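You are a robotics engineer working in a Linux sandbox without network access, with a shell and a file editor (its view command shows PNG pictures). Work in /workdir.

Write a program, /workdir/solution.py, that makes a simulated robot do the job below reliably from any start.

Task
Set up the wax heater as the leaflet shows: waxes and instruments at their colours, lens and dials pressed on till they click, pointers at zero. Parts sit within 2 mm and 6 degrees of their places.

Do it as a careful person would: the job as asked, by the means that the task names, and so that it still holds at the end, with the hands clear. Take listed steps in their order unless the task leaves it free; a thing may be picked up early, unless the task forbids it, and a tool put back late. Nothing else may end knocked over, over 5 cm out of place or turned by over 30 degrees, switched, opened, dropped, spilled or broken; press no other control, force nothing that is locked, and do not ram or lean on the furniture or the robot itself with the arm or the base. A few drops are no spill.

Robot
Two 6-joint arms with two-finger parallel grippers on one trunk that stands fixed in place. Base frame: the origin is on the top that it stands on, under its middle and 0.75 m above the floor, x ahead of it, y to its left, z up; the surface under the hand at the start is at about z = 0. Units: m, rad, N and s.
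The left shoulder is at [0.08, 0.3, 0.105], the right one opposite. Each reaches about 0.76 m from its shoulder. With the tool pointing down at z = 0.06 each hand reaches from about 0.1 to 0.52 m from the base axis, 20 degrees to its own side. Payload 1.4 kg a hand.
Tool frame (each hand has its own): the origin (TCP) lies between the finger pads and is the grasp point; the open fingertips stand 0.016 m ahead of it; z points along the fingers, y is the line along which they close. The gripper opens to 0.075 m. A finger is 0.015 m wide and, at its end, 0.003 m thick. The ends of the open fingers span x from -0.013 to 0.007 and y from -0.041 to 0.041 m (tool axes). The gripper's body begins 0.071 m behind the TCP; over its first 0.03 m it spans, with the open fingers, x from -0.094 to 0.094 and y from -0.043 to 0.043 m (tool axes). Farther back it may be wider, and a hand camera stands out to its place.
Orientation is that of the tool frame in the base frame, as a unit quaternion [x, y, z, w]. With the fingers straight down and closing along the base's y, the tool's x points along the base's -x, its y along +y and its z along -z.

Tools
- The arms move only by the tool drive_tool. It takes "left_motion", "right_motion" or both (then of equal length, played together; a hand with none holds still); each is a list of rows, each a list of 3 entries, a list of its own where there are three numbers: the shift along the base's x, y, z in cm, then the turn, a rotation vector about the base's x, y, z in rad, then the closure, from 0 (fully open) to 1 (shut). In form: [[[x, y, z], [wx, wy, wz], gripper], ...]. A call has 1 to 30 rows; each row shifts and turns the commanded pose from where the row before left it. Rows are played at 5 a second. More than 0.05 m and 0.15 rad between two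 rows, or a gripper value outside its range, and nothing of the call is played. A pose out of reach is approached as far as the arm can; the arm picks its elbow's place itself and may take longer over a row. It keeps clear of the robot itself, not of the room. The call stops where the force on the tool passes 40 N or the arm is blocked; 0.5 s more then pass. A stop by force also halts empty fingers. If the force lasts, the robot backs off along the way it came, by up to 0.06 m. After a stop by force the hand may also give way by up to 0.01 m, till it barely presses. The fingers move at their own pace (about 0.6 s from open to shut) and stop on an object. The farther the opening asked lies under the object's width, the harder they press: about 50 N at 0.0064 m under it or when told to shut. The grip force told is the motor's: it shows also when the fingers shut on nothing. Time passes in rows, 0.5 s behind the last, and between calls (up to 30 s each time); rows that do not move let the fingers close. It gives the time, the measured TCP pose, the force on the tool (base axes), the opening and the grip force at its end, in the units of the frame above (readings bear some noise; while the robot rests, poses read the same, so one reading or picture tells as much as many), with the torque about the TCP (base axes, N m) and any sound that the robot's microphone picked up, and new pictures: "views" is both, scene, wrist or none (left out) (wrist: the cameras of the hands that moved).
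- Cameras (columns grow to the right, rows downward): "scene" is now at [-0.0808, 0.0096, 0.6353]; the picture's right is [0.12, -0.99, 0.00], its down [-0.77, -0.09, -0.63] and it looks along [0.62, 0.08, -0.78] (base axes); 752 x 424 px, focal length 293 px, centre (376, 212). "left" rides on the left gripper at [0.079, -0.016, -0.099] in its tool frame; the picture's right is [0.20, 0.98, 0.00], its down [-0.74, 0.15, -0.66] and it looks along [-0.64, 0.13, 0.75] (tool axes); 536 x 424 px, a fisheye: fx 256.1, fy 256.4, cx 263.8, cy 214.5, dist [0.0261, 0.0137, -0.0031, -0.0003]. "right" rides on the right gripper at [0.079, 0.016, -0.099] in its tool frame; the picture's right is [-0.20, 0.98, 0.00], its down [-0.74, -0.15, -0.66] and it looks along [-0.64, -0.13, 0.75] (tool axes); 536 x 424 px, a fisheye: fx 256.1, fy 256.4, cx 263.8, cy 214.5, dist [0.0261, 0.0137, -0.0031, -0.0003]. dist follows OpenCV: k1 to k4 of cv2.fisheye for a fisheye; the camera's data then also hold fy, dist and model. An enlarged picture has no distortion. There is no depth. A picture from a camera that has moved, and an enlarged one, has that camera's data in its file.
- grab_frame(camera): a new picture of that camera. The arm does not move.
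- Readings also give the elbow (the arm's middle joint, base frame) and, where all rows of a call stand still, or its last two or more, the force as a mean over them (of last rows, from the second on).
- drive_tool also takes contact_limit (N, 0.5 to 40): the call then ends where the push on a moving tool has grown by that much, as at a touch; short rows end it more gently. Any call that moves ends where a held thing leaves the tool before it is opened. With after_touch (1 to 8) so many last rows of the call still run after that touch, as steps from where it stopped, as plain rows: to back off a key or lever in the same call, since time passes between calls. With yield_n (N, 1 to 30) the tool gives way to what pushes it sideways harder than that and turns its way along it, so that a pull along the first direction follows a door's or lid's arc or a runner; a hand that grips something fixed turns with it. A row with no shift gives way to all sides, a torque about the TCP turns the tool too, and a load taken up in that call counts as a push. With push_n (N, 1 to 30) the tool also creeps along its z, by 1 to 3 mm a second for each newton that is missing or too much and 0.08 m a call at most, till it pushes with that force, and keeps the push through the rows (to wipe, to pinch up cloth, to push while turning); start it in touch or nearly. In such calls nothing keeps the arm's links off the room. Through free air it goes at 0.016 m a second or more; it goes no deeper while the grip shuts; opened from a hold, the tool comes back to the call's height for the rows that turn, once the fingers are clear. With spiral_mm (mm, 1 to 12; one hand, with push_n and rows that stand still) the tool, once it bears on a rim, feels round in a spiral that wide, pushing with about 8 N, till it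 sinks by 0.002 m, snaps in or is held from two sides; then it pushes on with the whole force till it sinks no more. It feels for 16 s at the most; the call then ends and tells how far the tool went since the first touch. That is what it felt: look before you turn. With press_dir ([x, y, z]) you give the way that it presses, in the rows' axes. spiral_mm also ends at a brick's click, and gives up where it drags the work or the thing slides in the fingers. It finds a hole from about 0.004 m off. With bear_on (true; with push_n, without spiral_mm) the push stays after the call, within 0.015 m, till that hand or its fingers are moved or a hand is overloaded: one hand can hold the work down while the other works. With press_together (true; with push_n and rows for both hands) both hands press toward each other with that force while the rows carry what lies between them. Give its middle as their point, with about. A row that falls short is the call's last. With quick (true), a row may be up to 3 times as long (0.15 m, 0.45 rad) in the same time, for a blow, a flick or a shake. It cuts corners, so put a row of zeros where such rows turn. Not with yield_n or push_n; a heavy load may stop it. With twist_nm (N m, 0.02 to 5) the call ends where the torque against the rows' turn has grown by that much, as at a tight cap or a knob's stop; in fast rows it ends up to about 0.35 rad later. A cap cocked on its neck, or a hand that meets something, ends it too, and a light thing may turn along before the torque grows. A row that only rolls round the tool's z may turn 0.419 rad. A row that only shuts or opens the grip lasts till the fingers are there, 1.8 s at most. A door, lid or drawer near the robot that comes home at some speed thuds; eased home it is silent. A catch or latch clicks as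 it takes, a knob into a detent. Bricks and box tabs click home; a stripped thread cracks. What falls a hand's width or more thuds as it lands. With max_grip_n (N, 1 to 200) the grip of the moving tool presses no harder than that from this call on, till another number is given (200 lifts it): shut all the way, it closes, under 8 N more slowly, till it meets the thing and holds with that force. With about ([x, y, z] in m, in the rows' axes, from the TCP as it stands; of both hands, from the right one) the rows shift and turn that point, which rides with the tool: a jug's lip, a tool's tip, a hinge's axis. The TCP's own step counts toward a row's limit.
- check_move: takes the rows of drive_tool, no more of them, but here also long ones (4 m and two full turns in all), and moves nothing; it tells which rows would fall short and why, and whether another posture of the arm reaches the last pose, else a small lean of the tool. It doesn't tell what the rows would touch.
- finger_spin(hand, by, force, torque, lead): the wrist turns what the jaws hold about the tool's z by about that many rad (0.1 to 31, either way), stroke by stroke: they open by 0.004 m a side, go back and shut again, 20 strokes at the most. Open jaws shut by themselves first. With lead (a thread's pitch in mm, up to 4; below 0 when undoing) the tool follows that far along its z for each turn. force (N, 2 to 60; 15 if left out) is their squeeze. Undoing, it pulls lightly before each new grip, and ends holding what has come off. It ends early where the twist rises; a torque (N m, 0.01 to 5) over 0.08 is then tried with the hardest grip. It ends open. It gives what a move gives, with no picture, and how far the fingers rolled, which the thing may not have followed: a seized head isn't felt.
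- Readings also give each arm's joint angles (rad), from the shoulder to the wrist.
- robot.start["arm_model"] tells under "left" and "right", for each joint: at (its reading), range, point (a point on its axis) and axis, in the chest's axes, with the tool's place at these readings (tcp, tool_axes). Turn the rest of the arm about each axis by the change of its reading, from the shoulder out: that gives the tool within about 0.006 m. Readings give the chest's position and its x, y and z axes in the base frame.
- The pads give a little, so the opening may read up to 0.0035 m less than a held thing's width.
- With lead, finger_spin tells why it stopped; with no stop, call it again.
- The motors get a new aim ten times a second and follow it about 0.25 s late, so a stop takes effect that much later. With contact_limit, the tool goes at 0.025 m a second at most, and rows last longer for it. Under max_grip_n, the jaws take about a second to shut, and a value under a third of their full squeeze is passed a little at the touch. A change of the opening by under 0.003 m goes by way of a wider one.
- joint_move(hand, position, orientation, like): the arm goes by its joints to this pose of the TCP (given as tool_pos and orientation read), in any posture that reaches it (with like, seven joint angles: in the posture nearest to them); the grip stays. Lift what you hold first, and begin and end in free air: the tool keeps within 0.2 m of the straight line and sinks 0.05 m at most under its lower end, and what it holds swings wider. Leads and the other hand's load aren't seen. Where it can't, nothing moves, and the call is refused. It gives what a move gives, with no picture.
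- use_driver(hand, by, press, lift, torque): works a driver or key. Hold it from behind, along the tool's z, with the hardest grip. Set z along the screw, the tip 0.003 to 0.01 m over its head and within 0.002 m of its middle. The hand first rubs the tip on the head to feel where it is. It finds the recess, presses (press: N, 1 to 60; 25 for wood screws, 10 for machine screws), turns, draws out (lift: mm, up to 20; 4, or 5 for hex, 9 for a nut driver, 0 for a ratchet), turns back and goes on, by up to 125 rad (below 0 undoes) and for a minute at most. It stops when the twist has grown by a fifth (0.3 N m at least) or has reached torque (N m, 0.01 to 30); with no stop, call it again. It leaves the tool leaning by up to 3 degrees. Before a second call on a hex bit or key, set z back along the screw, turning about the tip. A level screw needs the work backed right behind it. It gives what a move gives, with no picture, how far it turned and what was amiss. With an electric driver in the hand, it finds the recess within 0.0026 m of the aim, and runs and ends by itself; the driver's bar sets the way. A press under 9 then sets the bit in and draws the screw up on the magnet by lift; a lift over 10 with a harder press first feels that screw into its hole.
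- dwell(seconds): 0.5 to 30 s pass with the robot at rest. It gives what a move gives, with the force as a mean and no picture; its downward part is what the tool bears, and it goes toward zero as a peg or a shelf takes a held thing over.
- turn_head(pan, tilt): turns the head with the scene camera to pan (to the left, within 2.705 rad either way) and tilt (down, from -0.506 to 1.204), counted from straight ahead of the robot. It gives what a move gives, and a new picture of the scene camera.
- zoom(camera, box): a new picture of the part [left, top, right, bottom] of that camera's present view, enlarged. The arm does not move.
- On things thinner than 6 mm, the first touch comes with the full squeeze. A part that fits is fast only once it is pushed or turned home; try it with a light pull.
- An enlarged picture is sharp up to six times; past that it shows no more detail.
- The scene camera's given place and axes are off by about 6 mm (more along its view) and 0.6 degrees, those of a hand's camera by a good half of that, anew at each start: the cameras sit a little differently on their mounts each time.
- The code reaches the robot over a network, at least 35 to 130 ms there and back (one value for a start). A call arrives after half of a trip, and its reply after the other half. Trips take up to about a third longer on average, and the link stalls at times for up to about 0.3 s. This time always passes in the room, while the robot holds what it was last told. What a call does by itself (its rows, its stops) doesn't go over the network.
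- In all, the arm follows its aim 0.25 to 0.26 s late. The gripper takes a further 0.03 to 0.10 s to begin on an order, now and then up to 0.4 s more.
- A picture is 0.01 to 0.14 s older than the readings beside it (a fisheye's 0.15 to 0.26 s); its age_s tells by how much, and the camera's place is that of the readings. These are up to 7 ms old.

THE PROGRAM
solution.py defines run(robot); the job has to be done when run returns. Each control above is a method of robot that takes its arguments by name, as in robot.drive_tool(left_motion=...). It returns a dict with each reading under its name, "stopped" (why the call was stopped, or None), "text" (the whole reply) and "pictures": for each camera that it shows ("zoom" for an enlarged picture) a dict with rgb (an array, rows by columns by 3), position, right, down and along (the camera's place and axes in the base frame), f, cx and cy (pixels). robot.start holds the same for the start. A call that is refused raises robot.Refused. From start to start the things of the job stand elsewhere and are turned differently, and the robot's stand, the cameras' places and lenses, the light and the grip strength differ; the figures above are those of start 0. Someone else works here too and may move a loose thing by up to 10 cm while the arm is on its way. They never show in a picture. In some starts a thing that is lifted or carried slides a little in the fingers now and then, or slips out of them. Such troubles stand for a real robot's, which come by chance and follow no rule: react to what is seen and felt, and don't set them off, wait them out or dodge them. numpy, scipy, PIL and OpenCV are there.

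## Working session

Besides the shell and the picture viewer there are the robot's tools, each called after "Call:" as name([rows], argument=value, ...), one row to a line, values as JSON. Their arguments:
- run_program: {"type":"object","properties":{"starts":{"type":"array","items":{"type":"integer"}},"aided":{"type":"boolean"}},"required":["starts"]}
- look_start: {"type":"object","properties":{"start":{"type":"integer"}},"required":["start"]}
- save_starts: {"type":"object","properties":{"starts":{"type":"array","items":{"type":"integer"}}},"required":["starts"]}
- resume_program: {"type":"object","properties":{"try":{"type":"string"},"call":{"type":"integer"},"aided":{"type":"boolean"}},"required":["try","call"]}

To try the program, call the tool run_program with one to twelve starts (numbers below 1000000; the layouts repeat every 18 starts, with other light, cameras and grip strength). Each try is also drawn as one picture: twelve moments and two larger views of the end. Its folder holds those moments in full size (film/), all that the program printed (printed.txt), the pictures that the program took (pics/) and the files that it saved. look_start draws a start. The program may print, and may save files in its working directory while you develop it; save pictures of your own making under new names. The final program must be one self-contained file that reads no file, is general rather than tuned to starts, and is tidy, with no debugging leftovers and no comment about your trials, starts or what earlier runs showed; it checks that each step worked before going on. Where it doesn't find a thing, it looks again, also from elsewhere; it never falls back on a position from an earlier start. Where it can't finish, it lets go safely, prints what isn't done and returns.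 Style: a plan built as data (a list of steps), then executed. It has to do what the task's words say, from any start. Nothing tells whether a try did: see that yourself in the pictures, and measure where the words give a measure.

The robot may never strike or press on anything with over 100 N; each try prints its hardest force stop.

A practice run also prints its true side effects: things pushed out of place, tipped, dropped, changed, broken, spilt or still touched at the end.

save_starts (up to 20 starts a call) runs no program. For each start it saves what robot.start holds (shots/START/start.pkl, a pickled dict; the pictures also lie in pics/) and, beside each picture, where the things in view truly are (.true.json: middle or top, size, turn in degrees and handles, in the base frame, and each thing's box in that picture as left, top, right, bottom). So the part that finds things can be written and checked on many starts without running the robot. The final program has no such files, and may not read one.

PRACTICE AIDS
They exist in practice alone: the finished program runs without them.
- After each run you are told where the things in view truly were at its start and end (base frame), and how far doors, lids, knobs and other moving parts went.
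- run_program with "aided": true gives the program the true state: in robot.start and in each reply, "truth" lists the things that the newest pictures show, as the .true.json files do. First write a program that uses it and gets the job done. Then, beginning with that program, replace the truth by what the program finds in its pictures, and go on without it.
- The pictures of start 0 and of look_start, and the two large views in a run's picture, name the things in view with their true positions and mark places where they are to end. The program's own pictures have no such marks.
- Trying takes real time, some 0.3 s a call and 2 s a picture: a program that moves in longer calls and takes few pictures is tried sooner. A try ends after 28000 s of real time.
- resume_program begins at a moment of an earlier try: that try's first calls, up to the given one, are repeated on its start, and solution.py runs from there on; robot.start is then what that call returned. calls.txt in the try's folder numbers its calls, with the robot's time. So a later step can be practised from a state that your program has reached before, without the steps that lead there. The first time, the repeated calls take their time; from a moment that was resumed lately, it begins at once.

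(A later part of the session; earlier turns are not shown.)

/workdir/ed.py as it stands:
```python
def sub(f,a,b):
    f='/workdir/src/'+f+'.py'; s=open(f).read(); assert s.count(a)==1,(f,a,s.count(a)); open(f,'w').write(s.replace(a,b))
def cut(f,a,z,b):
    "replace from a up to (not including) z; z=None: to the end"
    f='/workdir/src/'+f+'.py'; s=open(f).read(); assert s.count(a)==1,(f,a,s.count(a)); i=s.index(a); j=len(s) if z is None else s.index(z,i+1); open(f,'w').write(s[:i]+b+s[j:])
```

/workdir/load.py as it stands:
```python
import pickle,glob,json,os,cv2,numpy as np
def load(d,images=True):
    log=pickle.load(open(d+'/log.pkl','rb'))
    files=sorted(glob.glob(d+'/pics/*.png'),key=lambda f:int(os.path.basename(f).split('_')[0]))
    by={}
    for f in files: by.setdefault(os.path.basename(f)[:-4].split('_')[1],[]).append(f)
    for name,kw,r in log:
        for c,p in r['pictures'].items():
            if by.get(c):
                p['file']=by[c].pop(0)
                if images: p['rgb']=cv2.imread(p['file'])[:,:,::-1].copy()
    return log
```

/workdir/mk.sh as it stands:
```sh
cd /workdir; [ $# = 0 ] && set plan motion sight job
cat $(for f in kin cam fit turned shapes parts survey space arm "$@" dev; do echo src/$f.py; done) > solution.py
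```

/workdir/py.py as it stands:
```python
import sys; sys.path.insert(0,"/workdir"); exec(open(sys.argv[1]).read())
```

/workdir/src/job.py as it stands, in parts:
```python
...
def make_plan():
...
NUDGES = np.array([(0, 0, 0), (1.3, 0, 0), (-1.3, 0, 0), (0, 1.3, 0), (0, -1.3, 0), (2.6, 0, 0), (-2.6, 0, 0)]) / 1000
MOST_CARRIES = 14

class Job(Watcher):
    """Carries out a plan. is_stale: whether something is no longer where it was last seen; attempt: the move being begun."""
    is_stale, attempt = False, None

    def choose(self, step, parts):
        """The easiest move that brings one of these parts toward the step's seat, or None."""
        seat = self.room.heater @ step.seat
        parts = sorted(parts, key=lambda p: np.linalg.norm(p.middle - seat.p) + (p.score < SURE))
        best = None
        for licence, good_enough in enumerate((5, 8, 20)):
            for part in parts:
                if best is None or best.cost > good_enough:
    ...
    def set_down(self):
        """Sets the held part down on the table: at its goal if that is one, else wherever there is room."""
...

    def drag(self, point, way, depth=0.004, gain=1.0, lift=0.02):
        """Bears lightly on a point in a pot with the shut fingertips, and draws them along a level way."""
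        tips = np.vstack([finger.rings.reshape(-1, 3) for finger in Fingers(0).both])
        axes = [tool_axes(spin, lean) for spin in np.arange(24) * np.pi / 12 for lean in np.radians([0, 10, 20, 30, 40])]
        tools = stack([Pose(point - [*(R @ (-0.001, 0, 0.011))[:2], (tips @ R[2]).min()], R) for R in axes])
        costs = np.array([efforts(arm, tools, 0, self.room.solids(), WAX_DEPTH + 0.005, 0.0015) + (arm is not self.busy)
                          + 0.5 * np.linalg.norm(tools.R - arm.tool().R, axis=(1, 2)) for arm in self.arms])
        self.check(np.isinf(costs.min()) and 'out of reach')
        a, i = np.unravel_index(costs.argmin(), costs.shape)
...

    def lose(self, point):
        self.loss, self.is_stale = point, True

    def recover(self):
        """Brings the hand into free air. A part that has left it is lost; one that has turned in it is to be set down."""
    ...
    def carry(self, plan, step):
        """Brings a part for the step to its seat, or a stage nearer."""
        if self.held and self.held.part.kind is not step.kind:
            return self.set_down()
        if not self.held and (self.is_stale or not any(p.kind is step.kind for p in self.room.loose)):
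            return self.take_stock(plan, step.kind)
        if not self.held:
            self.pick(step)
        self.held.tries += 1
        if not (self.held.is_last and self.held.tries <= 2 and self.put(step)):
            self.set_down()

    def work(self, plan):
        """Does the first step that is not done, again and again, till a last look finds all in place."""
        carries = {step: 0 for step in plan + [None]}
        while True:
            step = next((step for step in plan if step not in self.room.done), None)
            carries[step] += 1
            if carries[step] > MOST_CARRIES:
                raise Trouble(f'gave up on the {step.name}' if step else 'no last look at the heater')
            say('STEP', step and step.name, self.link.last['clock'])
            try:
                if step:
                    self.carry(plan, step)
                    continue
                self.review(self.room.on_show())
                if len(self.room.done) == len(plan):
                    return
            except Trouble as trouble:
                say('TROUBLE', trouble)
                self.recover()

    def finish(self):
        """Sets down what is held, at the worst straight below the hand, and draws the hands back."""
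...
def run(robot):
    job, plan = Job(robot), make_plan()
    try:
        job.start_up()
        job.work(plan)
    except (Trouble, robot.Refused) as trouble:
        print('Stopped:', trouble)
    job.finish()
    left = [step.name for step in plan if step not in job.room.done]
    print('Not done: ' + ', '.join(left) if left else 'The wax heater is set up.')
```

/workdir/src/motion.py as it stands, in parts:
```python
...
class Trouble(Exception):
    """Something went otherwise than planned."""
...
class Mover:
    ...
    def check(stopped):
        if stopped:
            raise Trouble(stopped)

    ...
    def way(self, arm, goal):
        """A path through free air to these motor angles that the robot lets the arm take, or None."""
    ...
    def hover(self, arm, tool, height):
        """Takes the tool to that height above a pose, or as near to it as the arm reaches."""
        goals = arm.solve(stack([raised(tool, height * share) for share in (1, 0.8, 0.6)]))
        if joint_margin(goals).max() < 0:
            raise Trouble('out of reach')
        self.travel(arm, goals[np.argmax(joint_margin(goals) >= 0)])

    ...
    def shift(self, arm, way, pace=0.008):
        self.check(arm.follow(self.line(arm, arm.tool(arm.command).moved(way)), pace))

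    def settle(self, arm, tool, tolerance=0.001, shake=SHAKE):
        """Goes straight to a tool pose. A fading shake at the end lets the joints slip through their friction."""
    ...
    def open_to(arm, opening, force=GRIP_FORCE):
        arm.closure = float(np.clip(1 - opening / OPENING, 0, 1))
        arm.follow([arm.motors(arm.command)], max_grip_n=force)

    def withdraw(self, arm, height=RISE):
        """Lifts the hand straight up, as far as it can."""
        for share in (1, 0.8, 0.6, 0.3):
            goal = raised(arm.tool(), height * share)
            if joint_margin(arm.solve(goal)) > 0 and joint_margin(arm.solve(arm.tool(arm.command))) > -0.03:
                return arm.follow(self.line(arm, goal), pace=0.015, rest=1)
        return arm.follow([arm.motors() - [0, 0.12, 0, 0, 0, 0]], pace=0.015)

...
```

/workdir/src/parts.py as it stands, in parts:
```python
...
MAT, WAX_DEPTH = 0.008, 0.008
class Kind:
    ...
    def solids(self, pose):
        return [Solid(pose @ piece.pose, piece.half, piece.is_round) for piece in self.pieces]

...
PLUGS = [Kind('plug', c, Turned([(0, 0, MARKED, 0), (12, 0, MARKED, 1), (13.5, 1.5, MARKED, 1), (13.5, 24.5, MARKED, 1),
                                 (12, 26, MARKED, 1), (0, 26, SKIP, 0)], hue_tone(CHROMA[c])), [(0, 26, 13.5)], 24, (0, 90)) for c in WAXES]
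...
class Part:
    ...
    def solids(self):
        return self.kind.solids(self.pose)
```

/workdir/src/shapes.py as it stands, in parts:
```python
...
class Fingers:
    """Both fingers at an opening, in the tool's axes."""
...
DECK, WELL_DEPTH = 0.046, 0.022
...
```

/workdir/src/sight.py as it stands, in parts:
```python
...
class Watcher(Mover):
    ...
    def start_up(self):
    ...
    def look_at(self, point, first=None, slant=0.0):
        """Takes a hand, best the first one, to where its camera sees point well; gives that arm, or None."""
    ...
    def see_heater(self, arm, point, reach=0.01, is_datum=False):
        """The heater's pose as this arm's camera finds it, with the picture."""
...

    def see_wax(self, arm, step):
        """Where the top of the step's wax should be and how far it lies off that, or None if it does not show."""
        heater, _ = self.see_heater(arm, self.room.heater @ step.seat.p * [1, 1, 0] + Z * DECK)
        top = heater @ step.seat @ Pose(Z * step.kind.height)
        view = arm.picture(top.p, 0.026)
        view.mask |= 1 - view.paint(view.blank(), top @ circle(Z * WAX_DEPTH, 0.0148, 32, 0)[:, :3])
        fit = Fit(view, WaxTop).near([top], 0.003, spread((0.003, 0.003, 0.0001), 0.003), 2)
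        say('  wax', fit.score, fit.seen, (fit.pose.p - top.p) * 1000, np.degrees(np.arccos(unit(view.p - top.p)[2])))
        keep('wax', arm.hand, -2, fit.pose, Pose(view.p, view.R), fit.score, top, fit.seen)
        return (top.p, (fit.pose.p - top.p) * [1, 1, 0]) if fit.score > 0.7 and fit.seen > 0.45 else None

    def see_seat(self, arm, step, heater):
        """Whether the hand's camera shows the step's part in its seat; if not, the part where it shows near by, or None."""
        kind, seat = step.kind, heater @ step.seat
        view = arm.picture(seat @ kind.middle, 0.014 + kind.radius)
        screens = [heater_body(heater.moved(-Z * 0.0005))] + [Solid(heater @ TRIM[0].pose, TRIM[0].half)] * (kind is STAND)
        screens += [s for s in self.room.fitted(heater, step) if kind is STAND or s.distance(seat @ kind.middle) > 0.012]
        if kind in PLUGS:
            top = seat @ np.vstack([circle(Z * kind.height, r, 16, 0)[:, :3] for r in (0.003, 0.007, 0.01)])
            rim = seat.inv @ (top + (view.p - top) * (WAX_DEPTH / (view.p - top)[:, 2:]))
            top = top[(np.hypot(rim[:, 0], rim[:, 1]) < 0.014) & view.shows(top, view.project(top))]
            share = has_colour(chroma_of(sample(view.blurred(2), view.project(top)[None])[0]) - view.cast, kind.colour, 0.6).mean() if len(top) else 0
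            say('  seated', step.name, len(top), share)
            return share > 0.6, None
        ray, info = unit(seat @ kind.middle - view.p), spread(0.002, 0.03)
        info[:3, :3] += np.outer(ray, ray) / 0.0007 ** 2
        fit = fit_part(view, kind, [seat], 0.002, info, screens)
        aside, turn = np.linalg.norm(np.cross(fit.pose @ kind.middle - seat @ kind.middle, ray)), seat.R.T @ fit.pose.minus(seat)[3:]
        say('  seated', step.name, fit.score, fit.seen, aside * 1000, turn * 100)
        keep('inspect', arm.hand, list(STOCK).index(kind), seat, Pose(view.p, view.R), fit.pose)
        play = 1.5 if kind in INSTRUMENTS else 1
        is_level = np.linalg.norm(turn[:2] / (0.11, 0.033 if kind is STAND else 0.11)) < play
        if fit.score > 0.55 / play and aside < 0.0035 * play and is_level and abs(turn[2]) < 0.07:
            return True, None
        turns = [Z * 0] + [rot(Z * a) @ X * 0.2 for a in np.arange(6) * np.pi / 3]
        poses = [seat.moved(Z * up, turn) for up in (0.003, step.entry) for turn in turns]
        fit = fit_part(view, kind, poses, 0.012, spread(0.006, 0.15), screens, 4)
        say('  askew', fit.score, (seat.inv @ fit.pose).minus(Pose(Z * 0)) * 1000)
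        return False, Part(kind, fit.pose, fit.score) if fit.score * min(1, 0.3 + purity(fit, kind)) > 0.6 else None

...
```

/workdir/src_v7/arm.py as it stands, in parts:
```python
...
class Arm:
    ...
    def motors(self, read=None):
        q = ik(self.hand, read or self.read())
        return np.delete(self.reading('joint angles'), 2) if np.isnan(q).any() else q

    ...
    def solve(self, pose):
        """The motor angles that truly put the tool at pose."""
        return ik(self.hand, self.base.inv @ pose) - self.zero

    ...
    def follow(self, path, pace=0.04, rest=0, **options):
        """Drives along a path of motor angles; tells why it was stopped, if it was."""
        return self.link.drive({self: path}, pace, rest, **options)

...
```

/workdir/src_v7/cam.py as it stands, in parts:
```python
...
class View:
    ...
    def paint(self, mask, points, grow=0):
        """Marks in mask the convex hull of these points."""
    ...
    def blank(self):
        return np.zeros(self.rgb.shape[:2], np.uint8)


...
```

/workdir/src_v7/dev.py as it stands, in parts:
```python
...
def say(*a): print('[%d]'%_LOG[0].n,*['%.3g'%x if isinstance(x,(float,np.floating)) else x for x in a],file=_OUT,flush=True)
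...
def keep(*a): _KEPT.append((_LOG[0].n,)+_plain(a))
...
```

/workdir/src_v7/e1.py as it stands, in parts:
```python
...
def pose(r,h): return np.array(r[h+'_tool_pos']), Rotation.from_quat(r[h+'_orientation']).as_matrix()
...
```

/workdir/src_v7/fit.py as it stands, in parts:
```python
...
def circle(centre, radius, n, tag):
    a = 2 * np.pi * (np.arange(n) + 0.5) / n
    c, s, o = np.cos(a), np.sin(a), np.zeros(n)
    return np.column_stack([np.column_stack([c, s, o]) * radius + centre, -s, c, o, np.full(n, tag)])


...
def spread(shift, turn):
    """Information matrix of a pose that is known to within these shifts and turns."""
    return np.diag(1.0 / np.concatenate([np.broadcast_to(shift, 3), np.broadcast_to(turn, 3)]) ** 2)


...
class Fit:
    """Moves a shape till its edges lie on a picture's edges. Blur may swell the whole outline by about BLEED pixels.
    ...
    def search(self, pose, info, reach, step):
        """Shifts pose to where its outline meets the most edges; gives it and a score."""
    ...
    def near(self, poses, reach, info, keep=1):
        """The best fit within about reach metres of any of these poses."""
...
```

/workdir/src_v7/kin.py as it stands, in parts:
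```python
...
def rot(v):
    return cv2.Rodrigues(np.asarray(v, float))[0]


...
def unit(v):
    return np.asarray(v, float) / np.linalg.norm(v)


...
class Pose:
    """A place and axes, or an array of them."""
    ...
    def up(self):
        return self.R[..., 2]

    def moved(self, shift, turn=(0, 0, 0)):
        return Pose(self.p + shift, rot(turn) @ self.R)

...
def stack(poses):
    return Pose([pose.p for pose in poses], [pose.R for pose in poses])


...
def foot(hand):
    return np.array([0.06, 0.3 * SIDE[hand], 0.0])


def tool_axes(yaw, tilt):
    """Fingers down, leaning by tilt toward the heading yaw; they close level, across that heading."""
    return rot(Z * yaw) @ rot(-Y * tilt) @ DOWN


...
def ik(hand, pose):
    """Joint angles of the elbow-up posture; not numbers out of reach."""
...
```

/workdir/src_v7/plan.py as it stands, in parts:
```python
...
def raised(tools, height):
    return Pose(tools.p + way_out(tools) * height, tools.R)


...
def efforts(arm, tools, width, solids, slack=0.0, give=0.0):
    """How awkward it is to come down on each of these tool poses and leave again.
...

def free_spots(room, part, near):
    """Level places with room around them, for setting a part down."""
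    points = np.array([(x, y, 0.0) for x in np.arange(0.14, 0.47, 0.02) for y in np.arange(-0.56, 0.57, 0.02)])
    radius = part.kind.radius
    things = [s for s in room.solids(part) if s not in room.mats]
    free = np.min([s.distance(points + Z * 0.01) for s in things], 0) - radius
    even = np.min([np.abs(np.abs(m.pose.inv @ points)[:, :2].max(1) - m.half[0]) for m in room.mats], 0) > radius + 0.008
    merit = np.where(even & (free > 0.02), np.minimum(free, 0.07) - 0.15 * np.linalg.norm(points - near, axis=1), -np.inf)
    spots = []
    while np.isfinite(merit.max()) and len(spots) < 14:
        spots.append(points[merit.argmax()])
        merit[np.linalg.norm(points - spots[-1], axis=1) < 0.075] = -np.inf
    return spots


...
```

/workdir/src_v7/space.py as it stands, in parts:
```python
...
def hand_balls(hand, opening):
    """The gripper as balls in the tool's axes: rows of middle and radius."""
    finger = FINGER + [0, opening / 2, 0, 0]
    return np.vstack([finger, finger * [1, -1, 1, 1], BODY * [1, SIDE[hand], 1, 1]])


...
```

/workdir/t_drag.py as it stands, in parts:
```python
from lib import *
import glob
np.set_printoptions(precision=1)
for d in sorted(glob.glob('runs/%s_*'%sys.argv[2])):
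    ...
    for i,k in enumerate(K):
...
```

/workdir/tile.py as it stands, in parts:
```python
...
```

```bash
cd /workdir; cat > /tmp/e.py <<'EOF'
from ed import *
cut('sight',"    def see_wax(self","    def see_seat(self",'''    def see_wax(self, place):
        """How far a wax's top lies off its place, which is given in the heater's axes."""
        point = self.room.heater @ place * [1, 1, 0] + Z * DECK
        is_over = self.busy is not None and np.linalg.norm((self.busy.tool().p - point)[:2]) < 0.03
        for slant in (None, 0.2, 0.45)[not is_over:]:
            arm = self.busy if slant is None else self.look_at(point, slant=slant)
            self.check(arm is None and 'no way to see the heater')
            heater, view = self.see_heater(arm, point)
            top = heater @ Pose(place)
            view.mask |= 1 - view.paint(view.blank(), top @ circle(Z * WAX_DEPTH, 0.0148, 32, 0)[:, :3])
            fit = Fit(view, WaxTop).near([top], 0.003, spread((0.003, 0.003, 0.0001), 0.003), 2)
            say('  wax', fit.score, fit.seen, (fit.pose.p - top.p) * 1000, np.degrees(np.arccos(unit(view.p - top.p)[2])))
            keep('wax', arm.hand, -2, fit.pose, Pose(view.p, view.R), fit.score, top, fit.seen)
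            if fit.score > 0.7 and fit.seen > 0.5:
                return (fit.pose.p - top.p) * [1, 1, 0]
        raise Trouble('the wax does not show')

''')
cut('job',"    def drag(self","    def lose(self",'''    def drag(self, place, off, way):
        """Bears lightly with the shut fingertips on a wax that lies so far off its place, and draws them along a level way."""
        tips, above = np.vstack([finger.rings.reshape(-1, 3) for finger in Fingers(0).both]), WAX_DEPTH + 0.004
        axes = [tool_axes(spin, lean) for spin in np.arange(24) * np.pi / 12 for lean in np.radians([0, 10, 20, 30, 40])]
        tools = stack([Pose(1.5 * off - [*(R @ (-0.001, 0, 0.011))[:2], (tips @ R[2]).min()], R) for R in axes])
        costs = np.array([efforts(arm, Pose(self.room.heater @ place) @ tools, 0, self.room.solids(), above, 0.0015)
                          + 0.5 * np.linalg.norm(tools.R - arm.tool().R, axis=(1, 2)) for arm in self.arms])
        self.check(np.isinf(costs.min()) and 'out of reach')
        arm, tool = self.arms[costs.min(1).argmin()], tools[costs.min(0).argmin()]
        self.hover(arm, tool.moved(self.room.heater @ place), above + 0.02)
        self.open_to(arm, 0)
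        heater, _ = self.see_heater(arm, self.room.heater @ place * [1, 1, 0] + Z * DECK)
        self.settle(arm, tool.moved(heater @ place + Z * above))
        self.shift(arm, -Z * (above + 0.004), 0.005)
        goal = arm.tool().p + way
        log = [arm.tool()] * 2
        for _ in range(8):
            left = (goal - arm.tool().p) * [1, 1, 0]
            if left @ unit(way) > 0.0005:
                self.shift(arm, left + unit(way) * 0.0005)
                log.append(arm.tool())
        keep('drag', arm.hand, -2, tool.moved(heater @ place), way, 0.004, 1, 0.006, log)
        self.check(arm.follow([arm.motors(), arm.solve(raised(arm.tool(), above))], pace=0.006))
        self.withdraw(arm, 0.04)

    def centre(self, step):
        """Draws a wax that has landed off the middle of its pot toward it; tells whether it is near enough.
        A stroke is longer than the way by what is lost in the give of the hand and the pot."""
        place, off, spare = step.seat @ (Z * step.kind.height), None, 0.0002
        for strokes_left in range(MOST_STROKES, -1, -1):
            try:
                before, off = off, self.see_wax(place)
                if np.linalg.norm(off) < 0.0012 or not strokes_left:
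                    return np.linalg.norm(off) < 0.002
                spare = np.clip(spare + (0.0008 if before is None or off @ before > 0 else -0.0008), 0, 0.003)
                self.drag(place, off, -off - unit(off) * spare)
            except Trouble as trouble:
                say('TROUBLE', trouble)
                self.recover()
        return False

''')
sub('job',"MOST_CARRIES = 14","MOST_CARRIES, MOST_STROKES = 14, 8")
sub('job','''    """Carries out a plan. is_stale: whether something is no longer where it was last seen; attempt: the move being begun."""
    is_stale, attempt = False, None
''','''    """Carries out a plan. is_stale: whether something is no longer where it was last seen; attempt: the move being begun;
    is_centred: for each wax that was seen to, whether it lies in the middle of its pot."""

    def __init__(self, robot):
        super().__init__(robot)
        self.is_stale, self.attempt, self.is_centred = False, None, {}
''')
sub('job',"""            return self.set_down()
        if not self.held and (self.is_stale""","""            return self.set_down()
        if step in self.room.done:
            self.is_centred[step] = self.centre(step)
            return None
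        if not self.held and (self.is_stale""")
sub('job',"step = next((step for step in plan if step not in self.room.done), None)","step = next((s for s in plan if s not in self.room.done or s.kind in PLUGS and s not in self.is_centred), None)")
sub('job',"if step not in job.room.done]","if step not in job.room.done or not job.is_centred.get(step, True)]")
sub('motion',"pace=0.015, rest=1)","pace=0.015, rest=2)")
EOF
PYTHONPATH=. python3 /tmp/e.py; grep -n "def moved" -A4 src/kin.py; grep -n "def __matmul__" -A8 src/kin.py
cat > src/e9.py <<'EOF'

def run(robot):
    job=Job(robot); job.start_up(); room=job.room; plan=make_plan()
    rng=np.random.default_rng(int(abs(robot.start['left_tool_pos'][2])*1e4+abs(robot.start['right_tool_pos'][2])*1e6))
    job.work(plan[:8]); n=0
    while robot.n<640 and n<60:
        n+=1; step=plan[4+n%4]; place=step.seat@(Z*0.026)
        try:
            a=rng.random()*7; off=job.see_wax(place); way=0.002*np.array([np.cos(a),np.sin(a),0])-off
            say('UPSET'); job.drag(place,off,way+unit(way)*0.002)
            say('CENTRED',job.centre(step))
        except Trouble as t:
            say('TROUBLE',t); job.recover()
    job.finish()
EOF
sh mk.sh plan motion sight job e9; python3 -c "import solution" && rm -f out.txt
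```

```text
56:    def moved(self, shift, turn=(0, 0, 0)):
57-        return Pose(self.p + shift, rot(turn) @ self.R)
58-
59-    def minus(self, other):
60-        return np.concatenate([self.p - other.p, rotvec(self.R @ other.R.T)])
40:    def __matmul__(self, other):
41-        if isinstance(other, Pose):
42-            return Pose((self.R @ other.p[..., None])[..., 0] + self.p, self.R @ other.R)
43-        return np.asarray(other, float) @ np.swapaxes(self.R, -1, -2) + (self.p if self.p.ndim == 1 else self.p[..., None, :])
44-
45-    def __getitem__(self, index):
46-        return Pose(self.p[index], self.R[index])
47-
48-    @property
```

Call:
run_program(starts=[1,5,7,16])

```text
start 1: the program ran to its end; ended at 955 s after 653 calls; force stops 0; side effects: none; picture: runs/022_start1/film.png
truly, at the start (base frame, m): wax heater middle [0.371, -0.14, 0.028], turned -91.0 degrees; steel wax pot middle [0.384, 0.192, 0.027], turned 143.0 degrees; red wax plug middle [0.538, 0.251, 0.013], turned -84.0 degrees; clear pot lid middle [0.357, -0.001, 0.015], turned -10.0 degrees; steel wax pot middle [0.369, 0.09, 0.027], turned -141.0 degrees; pink wax plug middle [0.505, 0.167, 0.013], turned -12.0 degrees; clear pot lid middle [0.306, 0.147, 0.02], turned -95.0 degrees; steel wax pot middle [0.376, 0.308, 0.019], turned -54.0 degrees; blue wax plug middle [0.148, 0.248, 0.013], turned -56.0 degrees; clear pot lid middle [0.472, 0.247, 0.02], turned 44.0 degrees; steel wax pot middle [0.453, 0.082, 0.027], turned -84.0 degrees; green wax plug middle [0.213, -0.047, 0.013], turned -2.0 degrees; clear pot lid middle [0.123, -0.025, 0.012], turned 6.0 degrees; instrument stand middle [0.155, -0.164, 0.015], turned -125.0 degrees; orange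 waxing instrument middle [0.455, -0.41, 0.062], turned -90.0 degrees; purple waxing instrument middle [0.455, -0.48, 0.062], turned -90.0 degrees
truly, at the end (base frame, m): wax heater middle [0.371, -0.14, 0.028], turned -91.0 degrees; steel wax pot middle [0.373, -0.218, 0.043], turned -143.0 degrees; red wax plug middle [0.374, -0.061, 0.041], turned -95.0 degrees; clear pot lid middle [0.357, -0.002, 0.015], turned -10.0 degrees; steel wax pot middle [0.373, -0.063, 0.043], turned -20.0 degrees; pink wax plug middle [0.374, -0.114, 0.041], turned -65.0 degrees; clear pot lid middle [0.306, 0.147, 0.02], turned -95.0 degrees; steel wax pot middle [0.372, -0.166, 0.043], turned 155.0 degrees; blue wax plug middle [0.373, -0.167, 0.041], turned 123.0 degrees; clear pot lid middle [0.472, 0.247, 0.02], turned 44.0 degrees; steel wax pot middle [0.373, -0.113, 0.043], turned 32.0 degrees; green wax plug middle [0.372, -0.219, 0.041], turned -46.0 degrees; clear pot lid middle [0.123, -0.025, 0.012], turned 6.0 degrees; instrument stand middle [0.155, -0.164, 0.015], turned -125.0 degrees; orange waxing instrument middle [0.455, -0.41, 0.062], turned -90.0 degrees; purple waxing instrument middle [0.455, -0.48, 0.062], turned -90.0 degrees

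start 5: the program ran to its end; ended at 965 s after 648 calls; force stops 0; side effects: none; picture: runs/022_start5/film.png
truly, at the start (base frame, m): wax heater middle [0.35, -0.142, 0.028], turned -94.0 degrees; steel wax pot middle [0.472, -0.186, 0.019], turned -70.0 degrees; red wax plug middle [0.31, 0.245, 0.021], turned 135.0 degrees; clear pot lid middle [0.298, 0.35, 0.012], turned 74.0 degrees; steel wax pot middle [0.317, 0.012, 0.027], turned 113.0 degrees; pink wax plug middle [0.518, 0.175, 0.013], turned 90.0 degrees; clear pot lid middle [0.16, -0.111, 0.012], turned 147.0 degrees; steel wax pot middle [0.103, 0.114, 0.019], turned 35.0 degrees; blue wax plug middle [0.521, 0.221, 0.013], turned 85.0 degrees; clear pot lid middle [0.186, 0.167, 0.012], turned -71.0 degrees; steel wax pot middle [0.408, 0.19, 0.027], turned 40.0 degrees; green wax plug middle [0.218, -0.115, 0.013], turned -2.0 degrees; clear pot lid middle [0.38, 0.279, 0.016], turned 78.0 degrees; instrument stand middle [0.478, -0.574, 0.011], turned 172.0 degrees; orange waxing instrument middle [0.455, -0.41, 0.062], turned -90.0 degrees; purple waxing instrument middle [0.455, -0.48, 0.062], turned -90.0 degrees
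truly, at the end (base frame, m): wax heater middle [0.35, -0.142, 0.028], turned -94.0 degrees; steel wax pot middle [0.353, -0.117, 0.043], turned -59.0 degrees; red wax plug middle [0.356, -0.065, 0.041], turned -124.0 degrees; clear pot lid middle [0.298, 0.35, 0.012], turned 74.0 degrees; steel wax pot middle [0.358, -0.064, 0.043], turned 110.0 degrees; pink wax plug middle [0.353, -0.116, 0.041], turned -90.0 degrees; clear pot lid middle [0.16, -0.111, 0.012], turned 147.0 degrees; steel wax pot middle [0.35, -0.17, 0.043], turned -15.0 degrees; blue wax plug middle [0.351, -0.168, 0.041], turned -144.0 degrees; clear pot lid middle [0.186, 0.167, 0.012], turned -71.0 degrees; steel wax pot middle [0.348, -0.22, 0.043], turned 127.0 degrees; green wax plug middle [0.346, -0.221, 0.041], turned -66.0 degrees; clear pot lid middle [0.38, 0.279, 0.016], turned 78.0 degrees; instrument stand middle [0.478, -0.574, 0.011], turned 172.0 degrees; orange waxing instrument middle [0.455, -0.41, 0.062], turned -90.0 degrees; purple waxing instrument middle [0.455, -0.48, 0.062], turned -90.0 degrees

start 7: the program ran to its end; ended at 962 s after 648 calls; force stops 0; side effects: none; picture: runs/022_start7/film.png
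truly, at the start (base frame, m): wax heater middle [0.344, -0.254, 0.028], turned 173.0 degrees; steel wax pot middle [0.13, -0.076, 0.019], turned -135.0 degrees; red wax plug middle [0.153, -0.202, 0.013], turned -119.0 degrees; clear pot lid middle [0.487, 0.232, 0.012], turned -33.0 degrees; steel wax pot middle [0.442, -0.036, 0.027], turned 8.0 degrees; pink wax plug middle [0.449, 0.13, 0.021], turned 177.0 degrees; clear pot lid middle [0.214, -0.052, 0.012], turned 112.0 degrees; steel wax pot middle [0.374, 0.007, 0.027], turned -112.0 degrees; blue wax plug middle [0.508, 0.095, 0.013], turned 142.0 degrees; clear pot lid middle [0.336, -0.056, 0.019], turned 18.0 degrees; steel wax pot middle [0.559, 0.006, 0.019], turned 167.0 degrees; green wax plug middle [0.568, 0.069, 0.013], turned -30.0 degrees; clear pot lid middle [0.267, 0.129, 0.02], turned -120.0 degrees; instrument stand middle [0.599, -0.62, 0.015], turned -102.0 degrees; orange waxing instrument middle [0.455, -0.51, 0.062], turned -90.0 degrees; purple waxing instrument middle [0.455, -0.58, 0.062], turned -90.0 degrees
truly, at the end (base frame, m): wax heater middle [0.344, -0.254, 0.028], turned 173.0 degrees; steel wax pot middle [0.318, -0.252, 0.043], turned 128.0 degrees; red wax plug middle [0.421, -0.266, 0.041], turned -22.0 degrees; clear pot lid middle [0.487, 0.232, 0.012], turned -33.0 degrees; steel wax pot middle [0.421, -0.266, 0.043], turned -29.0 degrees; pink wax plug middle [0.369, -0.259, 0.041], turned -101.0 degrees; clear pot lid middle [0.214, -0.052, 0.012], turned 112.0 degrees; steel wax pot middle [0.37, -0.258, 0.043], turned -150.0 degrees; blue wax plug middle [0.318, -0.252, 0.041], turned 44.0 degrees; clear pot lid middle [0.336, -0.056, 0.02], turned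 18.0 degrees; steel wax pot middle [0.265, -0.246, 0.043], turned -21.0 degrees; green wax plug middle [0.267, -0.246, 0.041], turned 85.0 degrees; clear pot lid middle [0.267, 0.129, 0.02], turned -120.0 degrees; instrument stand middle [0.599, -0.62, 0.015], turned -102.0 degrees; orange waxing instrument middle [0.455, -0.51, 0.062], turned -90.0 degrees; purple waxing instrument middle [0.455, -0.58, 0.062], turned -90.0 degrees

start 16: the program ran to its end; ended at 1040 s after 661 calls; force stops 0; side effects: none; picture: runs/022_start16/film.png
truly, at the start (base frame, m): wax heater middle [0.378, -0.03, 0.028], turned -88.0 degrees; steel wax pot middle [0.452, 0.446, 0.019], turned 27.0 degrees; red wax plug middle [0.095, 0.169, 0.013], turned -143.0 degrees; clear pot lid middle [0.161, 0.057, 0.012], turned -117.0 degrees; steel wax pot middle [0.483, 0.233, 0.027], turned 65.0 degrees; pink wax plug middle [0.383, 0.448, 0.013], turned 123.0 degrees; clear pot lid middle [0.287, 0.344, 0.02], turned 67.0 degrees; steel wax pot middle [0.345, 0.202, 0.027], turned -116.0 degrees; blue wax plug middle [0.407, 0.295, 0.021], turned -44.0 degrees; clear pot lid middle [0.311, 0.138, 0.02], turned 75.0 degrees; steel wax pot middle [0.5, 0.323, 0.024], turned 125.0 degrees; green wax plug middle [0.323, 0.409, 0.013], turned 71.0 degrees; clear pot lid middle [0.246, -0.048, 0.012], turned 31.0 degrees; instrument stand middle [0.324, -0.223, 0.023], turned -154.0 degrees; orange waxing instrument middle [0.444, -0.319, 0.062], turned -84.0 degrees; purple waxing instrument middle [0.452, -0.388, 0.062], turned -84.0 degrees
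truly, at the end (base frame, m): wax heater middle [0.378, -0.03, 0.028], turned -88.0 degrees; steel wax pot middle [0.381, -0.056, 0.043], turned -44.0 degrees; red wax plug middle [0.378, 0.048, 0.041], turned -142.0 degrees; clear pot lid middle [0.161, 0.057, 0.012], turned -117.0 degrees; steel wax pot middle [0.38, -0.004, 0.043], turned 23.0 degrees; pink wax plug middle [0.38, -0.005, 0.041], turned 36.0 degrees; clear pot lid middle [0.287, 0.344, 0.02], turned 67.0 degrees; steel wax pot middle [0.378, 0.048, 0.043], turned 7.0 degrees; blue wax plug middle [0.382, -0.055, 0.041], turned -29.0 degrees; clear pot lid middle [0.311, 0.138, 0.02], turned 75.0 degrees; steel wax pot middle [0.384, -0.107, 0.043], turned 22.0 degrees; green wax plug middle [0.383, -0.108, 0.041], turned 18.0 degrees; clear pot lid middle [0.246, -0.048, 0.012], turned 31.0 degrees; instrument stand middle [0.324, -0.223, 0.023], turned -154.0 degrees; orange waxing instrument middle [0.444, -0.319, 0.062], turned -84.0 degrees; purple waxing instrument middle [0.452, -0.388, 0.062], turned -84.0 degrees
```

```bash
cd /workdir; cat > t_cen.py <<'EOF'
import glob,re,sys,numpy as np
for d in sorted(glob.glob('runs/%s_*'%sys.argv[1])):
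    s=''
    for l in open(d+'/out.txt'):
        m=re.search(r'  wax [\d.]+ [\d.]+ \[(.*)\]',l)
        if m: s+='%.1f '%np.hypot(*map(float,m[1].split()[:2]))
        elif 'UPSET' in l: s+='* '
        elif 'CENTRED' in l: s+='| '
        elif 'STEP' in l and not s.endswith('| '): s+='| '
        elif 'TROUBLE' in l: s+='T(%s) '%l.split('TROUBLE')[1].strip()
    print(d[5:],s)
EOF
python3 t_cen.py 022
```

```text
022_start1 | 1.3 1.0 | 1.2 | 0.6 | 0.9 | 1.3 * 3.0 2.8 2.6 2.9 2.1 1.7 0.2 | 0.4 * 1.3 0.6 | 0.8 * 2.9 1.7 1.2 0.8 | 0.9 * 1.7 1.0 | 0.6 * 3.0 2.5 2.1 1.7 1.5 1.8 1.4 0.9 | 0.6 * 0.6 | 0.7 * 2.8 2.2 1.0 | 1.4 * 1.0 | 
022_start16 | T(no pot where it was seen) | 1.6 1.2 | 1.5 2.1 1.6 0.7 | 0.5 | 0.8 | 0.7 * 2.8 2.3 1.7 0.6 | 0.4 * 1.6 1.0 | 0.9 * 2.8 0.3 | 1.2 * 0.7 | 0.8 * 1.4 2.1 1.3 0.9 | 1.0 * 1.7 0.8 | 0.5 * 0.7 | 0.4 * 1.1 | 0.9 * 2.6 0.6 | 0.8 * 1.7 1.1 | 0.8 * 2.8 2.1 1.4 0.8 | 0.7 * 2.8 0.9 | 0.5 * 1.8 1.8 1.0 | 
022_start5 | 1.4 1.8 1.4 1.1 | 1.6 1.0 | 0.7 | 2.4 2.4 1.6 0.8 | 0.9 * 1.3 0.8 | 0.6 * 2.8 2.4 2.1 1.3 0.5 | 0.4 * 2.9 1.0 | 1.2 * 2.7 0.4 | 0.9 * 2.2 0.4 | 0.5 * 0.5 | 0.8 * 0.1 | 0.5 * 0.4 | 0.2 * 2.7 1.1 | 0.7 * 2.3 0.5 | 0.3 * 2.9 0.4 | 0.5 * 1.0 | 
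022_start7 | 2.0 0.2 | 0.4 | 0.3 | T(no plug where it was seen) | 0.7 | 0.9 * 2.3 0.5 | 0.4 * 2.7 1.1 | 1.0 * 0.2 | 0.4 * 2.5 2.5 1.5 0.9 | 0.6 * 2.1 0.8 | 1.6 * 2.4 0.2 | 0.3 * 2.1 0.6 | 0.7 * 1.0 | 0.9 * 2.6 0.9 | 0.7 * 2.0 0.5 | 0.6 * 2.7 0.7 | 0.8 * 0.8 | 0.9 * 2.5 0.5 | 0.5 * 2.3 0.5 | 
```

```bash
cd /workdir; python3 py.py t_drag.py 022 | grep -v "^runs" | sed 's/d4 g1.0 l 6//; s/(.other.*//; s/sc .*//' | awk '{print}' | head -42
```

```text
209 l lean 19  way 2.3 ux -0.3 z0 -0.1 n 2 finger [ 2.1 -0.3] dz -0.4 wax [0.3 0.3] now 1.0 
332 r lean 10  way 4.5 ux -0.9 z0 -0.3 n 2 finger [4.7 0.1] dz -0.2 wax [ 3.3 -0.6] now 3.0 
344 r lean 10  way 4.0 ux  0.7 z0 -0.1 n 4 finger [4.4 0.3] dz  1.0 wax [0.2 0.2] now 2.8 
356 r lean 10  way 4.6 ux  0.8 z0 -0.1 n 3 finger [5.5 0.5] dz  1.2 wax [0.1 0.1] now 2.6 
367 r lean 10  way 5.2 ux  0.8 z0  0.2 n 3 finger [5.3 0.7] dz  1.0 wax [-0.3  0.2] now 2.9 
377 r lean 10  way 5.9 ux  0.7 z0  0.5 n 2 finger [ 6.8 -0.6] dz  0.9 wax [0.8 0. ] now 2.1 
388 r lean 10  way 5.1 ux  0.7 z0  0.6 n 3 finger [4.6 0.3] dz  0.7 wax [0.5 0.2] now 1.7 
401 r lean 10  way 4.7 ux  0.6 z0 -0.4 n 4 finger [4.6 0.5] dz  1.2 wax [1.8 0.2] now 0.2 
414 r lean 10  way 3.6 ux  0.9 z0 -0.4 n 3 finger [3.3 0.2] dz  0.3 wax [ 1.  -0.2] now 1.3 
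425 r lean 10  way 2.3 ux -0.9 z0 -0.2 n 3 finger [2.2 0.2] dz  0.0 wax [ 1.8 -0.4] now 0.6 
439 r lean 10  way 4.7 ux -0.9 z0 -0.1 n 4 finger [ 4.5 -0.4] dz -0.2 wax [ 3.6 -0.2] now 2.8 
450 r lean 10  way 3.8 ux  0.8 z0 -0.4 n 3 finger [ 4.3 -0.8] dz  0.7 wax [1.2 0.1] now 1.7 
462 r lean 10  way 3.5 ux  0.9 z0 -0.2 n 4 finger [3.5 0.1] dz  0.8 wax [ 0.4 -0.2] now 1.3 
473 r lean 10  way 3.9 ux  0.8 z0  0.0 n 3 finger [ 3.4 -0.5] dz  0.6 wax [ 0.5 -0.2] now 0.8 
488 r lean 19  way 4.7 ux  0.7 z0 -0.3 n 4 finger [6.3 0.4] dz  0.2 wax [2.4 0.5] now 1.6 
500 r lean 19  way 2.6 ux -0.7 z0 -0.1 n 2 finger [ 2.4 -0.2] dz -0.4 wax [2.5 0.5] now 1.0 
512 r lean 10  way 4.6 ux -0.9 z0 -0.4 n 2 finger [5.7 0.1] dz  0.4 wax [ 3.5 -0.6] now 3.0 
523 r lean 10  way 4.0 ux  0.9 z0  0.0 n 3 finger [4.1 0.8] dz  0.7 wax [0.5 0.2] now 2.4 
534 r lean 10  way 4.2 ux  0.8 z0 -0.1 n 3 finger [4.1 0.3] dz  0.6 wax [0.3 0.3] now 2.2 
545 r lean 10  way 4.8 ux  0.8 z0 -0.0 n 3 finger [4.3 0.2] dz  0.8 wax [0.4 0.2] now 1.7 
556 r lean 10  way 4.7 ux  0.7 z0 -0.3 n 3 finger [4.8 0.6] dz  0.4 wax [ 3.1 -0.6] now 1.5 
567 r lean 10  way 3.7 ux -0.4 z0 -0.1 n 3 finger [ 4.1 -0.4] dz -0.2 wax [3.3 0.6] now 1.8 
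578 r lean 10  way 3.2 ux  0.6 z0 -0.4 n 3 finger [3.5 0.6] dz  0.9 wax [0.4 0.2] now 1.4 
589 r lean 10  way 3.6 ux  0.5 z0  0.0 n 3 finger [3.8 0.9] dz  1.3 wax [0.5 0.2] now 0.9 
602 r lean 10  way 4.2 ux  1.0 z0 -0.3 n 3 finger [4.2 0.6] dz  0.6 wax [ 0.7 -0.1] now 0.6 
614 r lean 10  way 4.1 ux -0.8 z0 -0.1 n 2 finger [4.2 0.9] dz  0.1 wax [2.8 0.6] now 2.8 
624 r lean 10  way 3.8 ux  1.0 z0 -0.1 n 2 finger [3.9 0.1] dz  0.5 wax [0.7 0.3] now 2.2 
636 r lean 10  way 4.0 ux  0.9 z0 -0.1 n 3 finger [ 4.8 -0.1] dz  0.7 wax [1.2 0.2] now 1.0 
649 r lean 19  way 4.0 ux  0.9 z0  0.1 n 3 finger [ 3.7 -0.1] dz  0.5 wax [0.3 0.3] now 1.0 
180 l lean 19  way 2.7 ux  0.9 z0  0.6 n 3 finger [2.9 0.2] dz -0.3 wax [0.6 0.1] now 1.1 
217 r lean 19  way 2.5 ux -0.8 z0 -0.2 n 2 finger [ 3.4 -0.2] dz -0.0 wax [ 3.6 -0.1] now 2.1 
228 r lean 19  way 2.3 ux  0.8 z0  0.0 n 3 finger [ 2.2 -0. ] dz  0.3 wax [0.5 0. ] now 1.6 
239 r lean 19  way 2.6 ux  0.8 z0 -0.4 n 3 finger [ 2.6 -0.5] dz  0.9 wax [0.8 0.1] now 0.8 
311 l lean 19  way 4.3 ux -0.9 z0 -0.3 n 2 finger [ 4.7 -0.2] dz  0.2 wax [3.  0.6] now 2.9 
324 l lean 19  way 3.9 ux  0.9 z0 -0.2 n 3 finger [ 3.6 -0.3] dz  0.7 wax [0.6 0.1] now 2.3 
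335 l lean 19  way 4.1 ux  0.9 z0  0.2 n 3 finger [4.8 0. ] dz  0.6 wax [0.6 0.1] now 1.7 
346 l lean 19  way 4.3 ux  0.9 z0 -0.0 n 3 finger [ 4.6 -0.2] dz  0.4 wax [1.3 0.5] now 0.6 
359 r lean 19  way 4.0 ux -0.1 z0  0.4 n 2 finger [3.7 1. ] dz -0.3 wax [1.6 0.7] now 1.6 
369 r lean 19  way 2.6 ux  0.3 z0 -0.1 n 2 finger [2.6 0.3] dz -0.0 wax [ 0.6 -0.2] now 1.0 
383 r lean 19  way 4.9 ux -0.2 z0  0.0 n 4 finger [4.6 0.1] dz -0.1 wax [3.5 1.1] now 2.8 
394 r lean 19  way 3.8 ux  0.5 z0  0.2 n 3 finger [ 3.7 -0.2] dz  0.2 wax [ 3.1 -0.1] now 0.3 
408 l lean 19  way 4.9 ux  0.9 z0 -0.1 n 3 finger [6.1 0.1] dz  0.0 wax [ 1.6 -0.1] now 0.8 
```

```bash
cd /workdir; cat > /tmp/e.py <<'EOF'
from ed import *
sub('plan',"def free_spots(room, part, near):",'''def bearings(off):
    """Poses of the shut fingers on a wax that lies so far off the middle of its pot, counted from there, with their costs:
    the farther behind its own middle they bear, the less it tips when they draw it."""
    balls = hand_balls('left', 0)
    R = np.array([tool_axes(spin, lean) @ rot(Z * roll) for spin in np.arange(12) * np.pi / 6
                  for lean in np.radians([0, 10, 20, 30, 40]) for roll in np.arange(8) * np.pi / 4])
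    undersides = Pose(Z * 0, R) @ balls[:, :3] - Z * balls[:, 3:]
    heights = undersides[..., 2] - undersides[..., 2].min(1, keepdims=True)
    touch = np.average(undersides, 1, np.repeat(heights[..., None] < 0.0004, 3, 2))
    levers = np.array([-0.003, 0, 0.002, 0.004])
    places = off + unit(off) * levers[:, None, None] - touch
    reach = np.linalg.norm((places[:, :, None] + undersides)[..., :2], axis=-1) + balls[:, 3]
    lever, row = np.nonzero((reach * (heights < WAX_DEPTH)).max(2) < 0.0138)
    return Pose(places[lever, row], R[row]), -500 * levers[lever]


def free_spots(room, part, near):''')
cut('job',"        tips, above = np.vstack","        self.check(np.isinf(costs.min())",'''        (tools, tipping), above = bearings(off), WAX_DEPTH + 0.004
        costs = np.array([efforts(arm, tools.moved(self.room.heater @ place), 0, self.room.solids(), above, 0.0015)
                          + tipping + 0.5 * np.linalg.norm(tools.R - arm.tool().R, axis=(1, 2)) for arm in self.arms])
''')
sub('job',"MOST_STROKES = 14, 8","MOST_STROKES = 14, 10")
sub('job',"spare = step.seat @ (Z * step.kind.height), None, 0.0002","spare = step.seat @ (Z * step.kind.height), None, 0.0")
EOF
PYTHONPATH=. python3 /tmp/e.py; cat > t_x.py <<'EOF'
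from lib import *
import time
class A:
    hand='left'
    def solve(s,p): return ik('left',p)
for r in (0.25,0.35,0.45,0.52):
  for a in (0,90,180,45):
    off=0.0028*np.array([np.cos(np.radians(a)),np.sin(np.radians(a)),0]); t=time.time()
    tools,c=bearings(off); p=foot('left')+[r,0,0.054]
    e=efforts(A(),tools.moved(p),0,[],0.012,0.0015)+c; i=e.argmin(); T=tools[i]
    print(r,a,len(c),'cost %.1f lever %.0f lean %.0f'%(e[i],-c[i]*2,np.degrees(np.arccos(-T.up[2]))),'x',T.R[:,0].round(1),'p',(T.p*1000).round(1),'%.2fs'%(time.time()-t))
EOF
python3 py.py t_x.py
```

```text
0.25 0 871 cost -1.6 lever 4 lean 10 x [-0.3 -1.   0.1] p [ 4.3 -2.3 16.4] 0.11s
0.25 90 871 cost -1.8 lever 4 lean 10 x [-0.7  0.7 -0.1] p [ 1.1  3.1 16.4] 0.08s
0.25 180 871 cost -1.8 lever 4 lean 10 x [-1.   0.  -0.2] p [-4.2  0.  16.7] 0.08s
0.25 45 870 cost -1.7 lever 4 lean 10 x [-0.2  1.  -0.1] p [ 3.9  1.1 16.4] 0.08s
0.35 0 871 cost -1.5 lever 4 lean 10 x [-0.3  1.   0.1] p [ 4.3  2.3 16.4] 0.08s
0.35 90 871 cost -1.8 lever 4 lean 10 x [ 0.2 -1.   0.1] p [-1.   3.6 16.4] 0.08s
0.35 180 871 cost -1.8 lever 4 lean 10 x [ 0.2 -1.   0.1] p [-7.8 -3.2 16.4] 0.08s
0.35 45 870 cost -1.8 lever 4 lean 10 x [ 0.2 -1.   0.1] p [ 3.8  1.6 16.4] 0.08s
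0.45 0 871 cost -1.1 lever 4 lean 20 x [-0.  1. -0.] p [ 3.  -0.2 15.6] 0.08s
0.45 90 871 cost -1.5 lever 4 lean 20 x [-0.9  0.  -0.3] p [-0.1  6.8 16.9] 0.08s
0.45 180 871 cost -1.6 lever 4 lean 10 x [0.2 1.  0.1] p [-7.8  3.2 16.4] 0.09s
0.45 45 870 cost -1.5 lever 4 lean 10 x [ 0.2 -1.   0.1] p [ 3.8  1.6 16.4] 0.09s
0.52 0 871 cost -1.1 lever 4 lean 20 x [-0.  1. -0.] p [ 3.  -0.2 15.6] 0.09s
0.52 90 871 cost -1.1 lever 4 lean 20 x [-0.  1. -0.] p [-3.8  6.6 15.6] 0.08s
0.52 180 871 cost -1.1 lever 4 lean 30 x [-0.9  0.  -0.5] p [-9.6  0.  16.6] 0.10s
0.52 45 870 cost -1.1 lever 4 lean 20 x [-0.  1. -0.] p [ 1.   4.6 15.6] 0.10s
```

```bash
cd /workdir; cat > src/e9.py <<'EOF'

def run(robot):
    job=Job(robot); job.start_up(); room=job.room; plan=make_plan()
    rng=np.random.default_rng(int(abs(robot.start['left_tool_pos'][2])*1e4+abs(robot.start['right_tool_pos'][2])*1e6))
    job.work([plan[i] for i in (0,3,4,7)]); n=0
    while robot.n<500 and n<60:
        n+=1; step=plan[4+3*(n//2%2)]; place=step.seat@(Z*0.026)
        try:
            a=rng.random()*7; off=job.see_wax(place); way=0.0025*np.array([np.cos(a),np.sin(a),0])-off
            say('UPSET'); job.drag(place,-unit(way)*0.001,way+unit(way)*0.0015)
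            say('CENTRED',job.centre(step))
        except Trouble as t:
            say('TROUBLE',t); job.recover()
    job.finish()
EOF
sh mk.sh plan motion sight job e9; python3 -c "import solution" && rm -f out.txt
```

```text
(no output)
```

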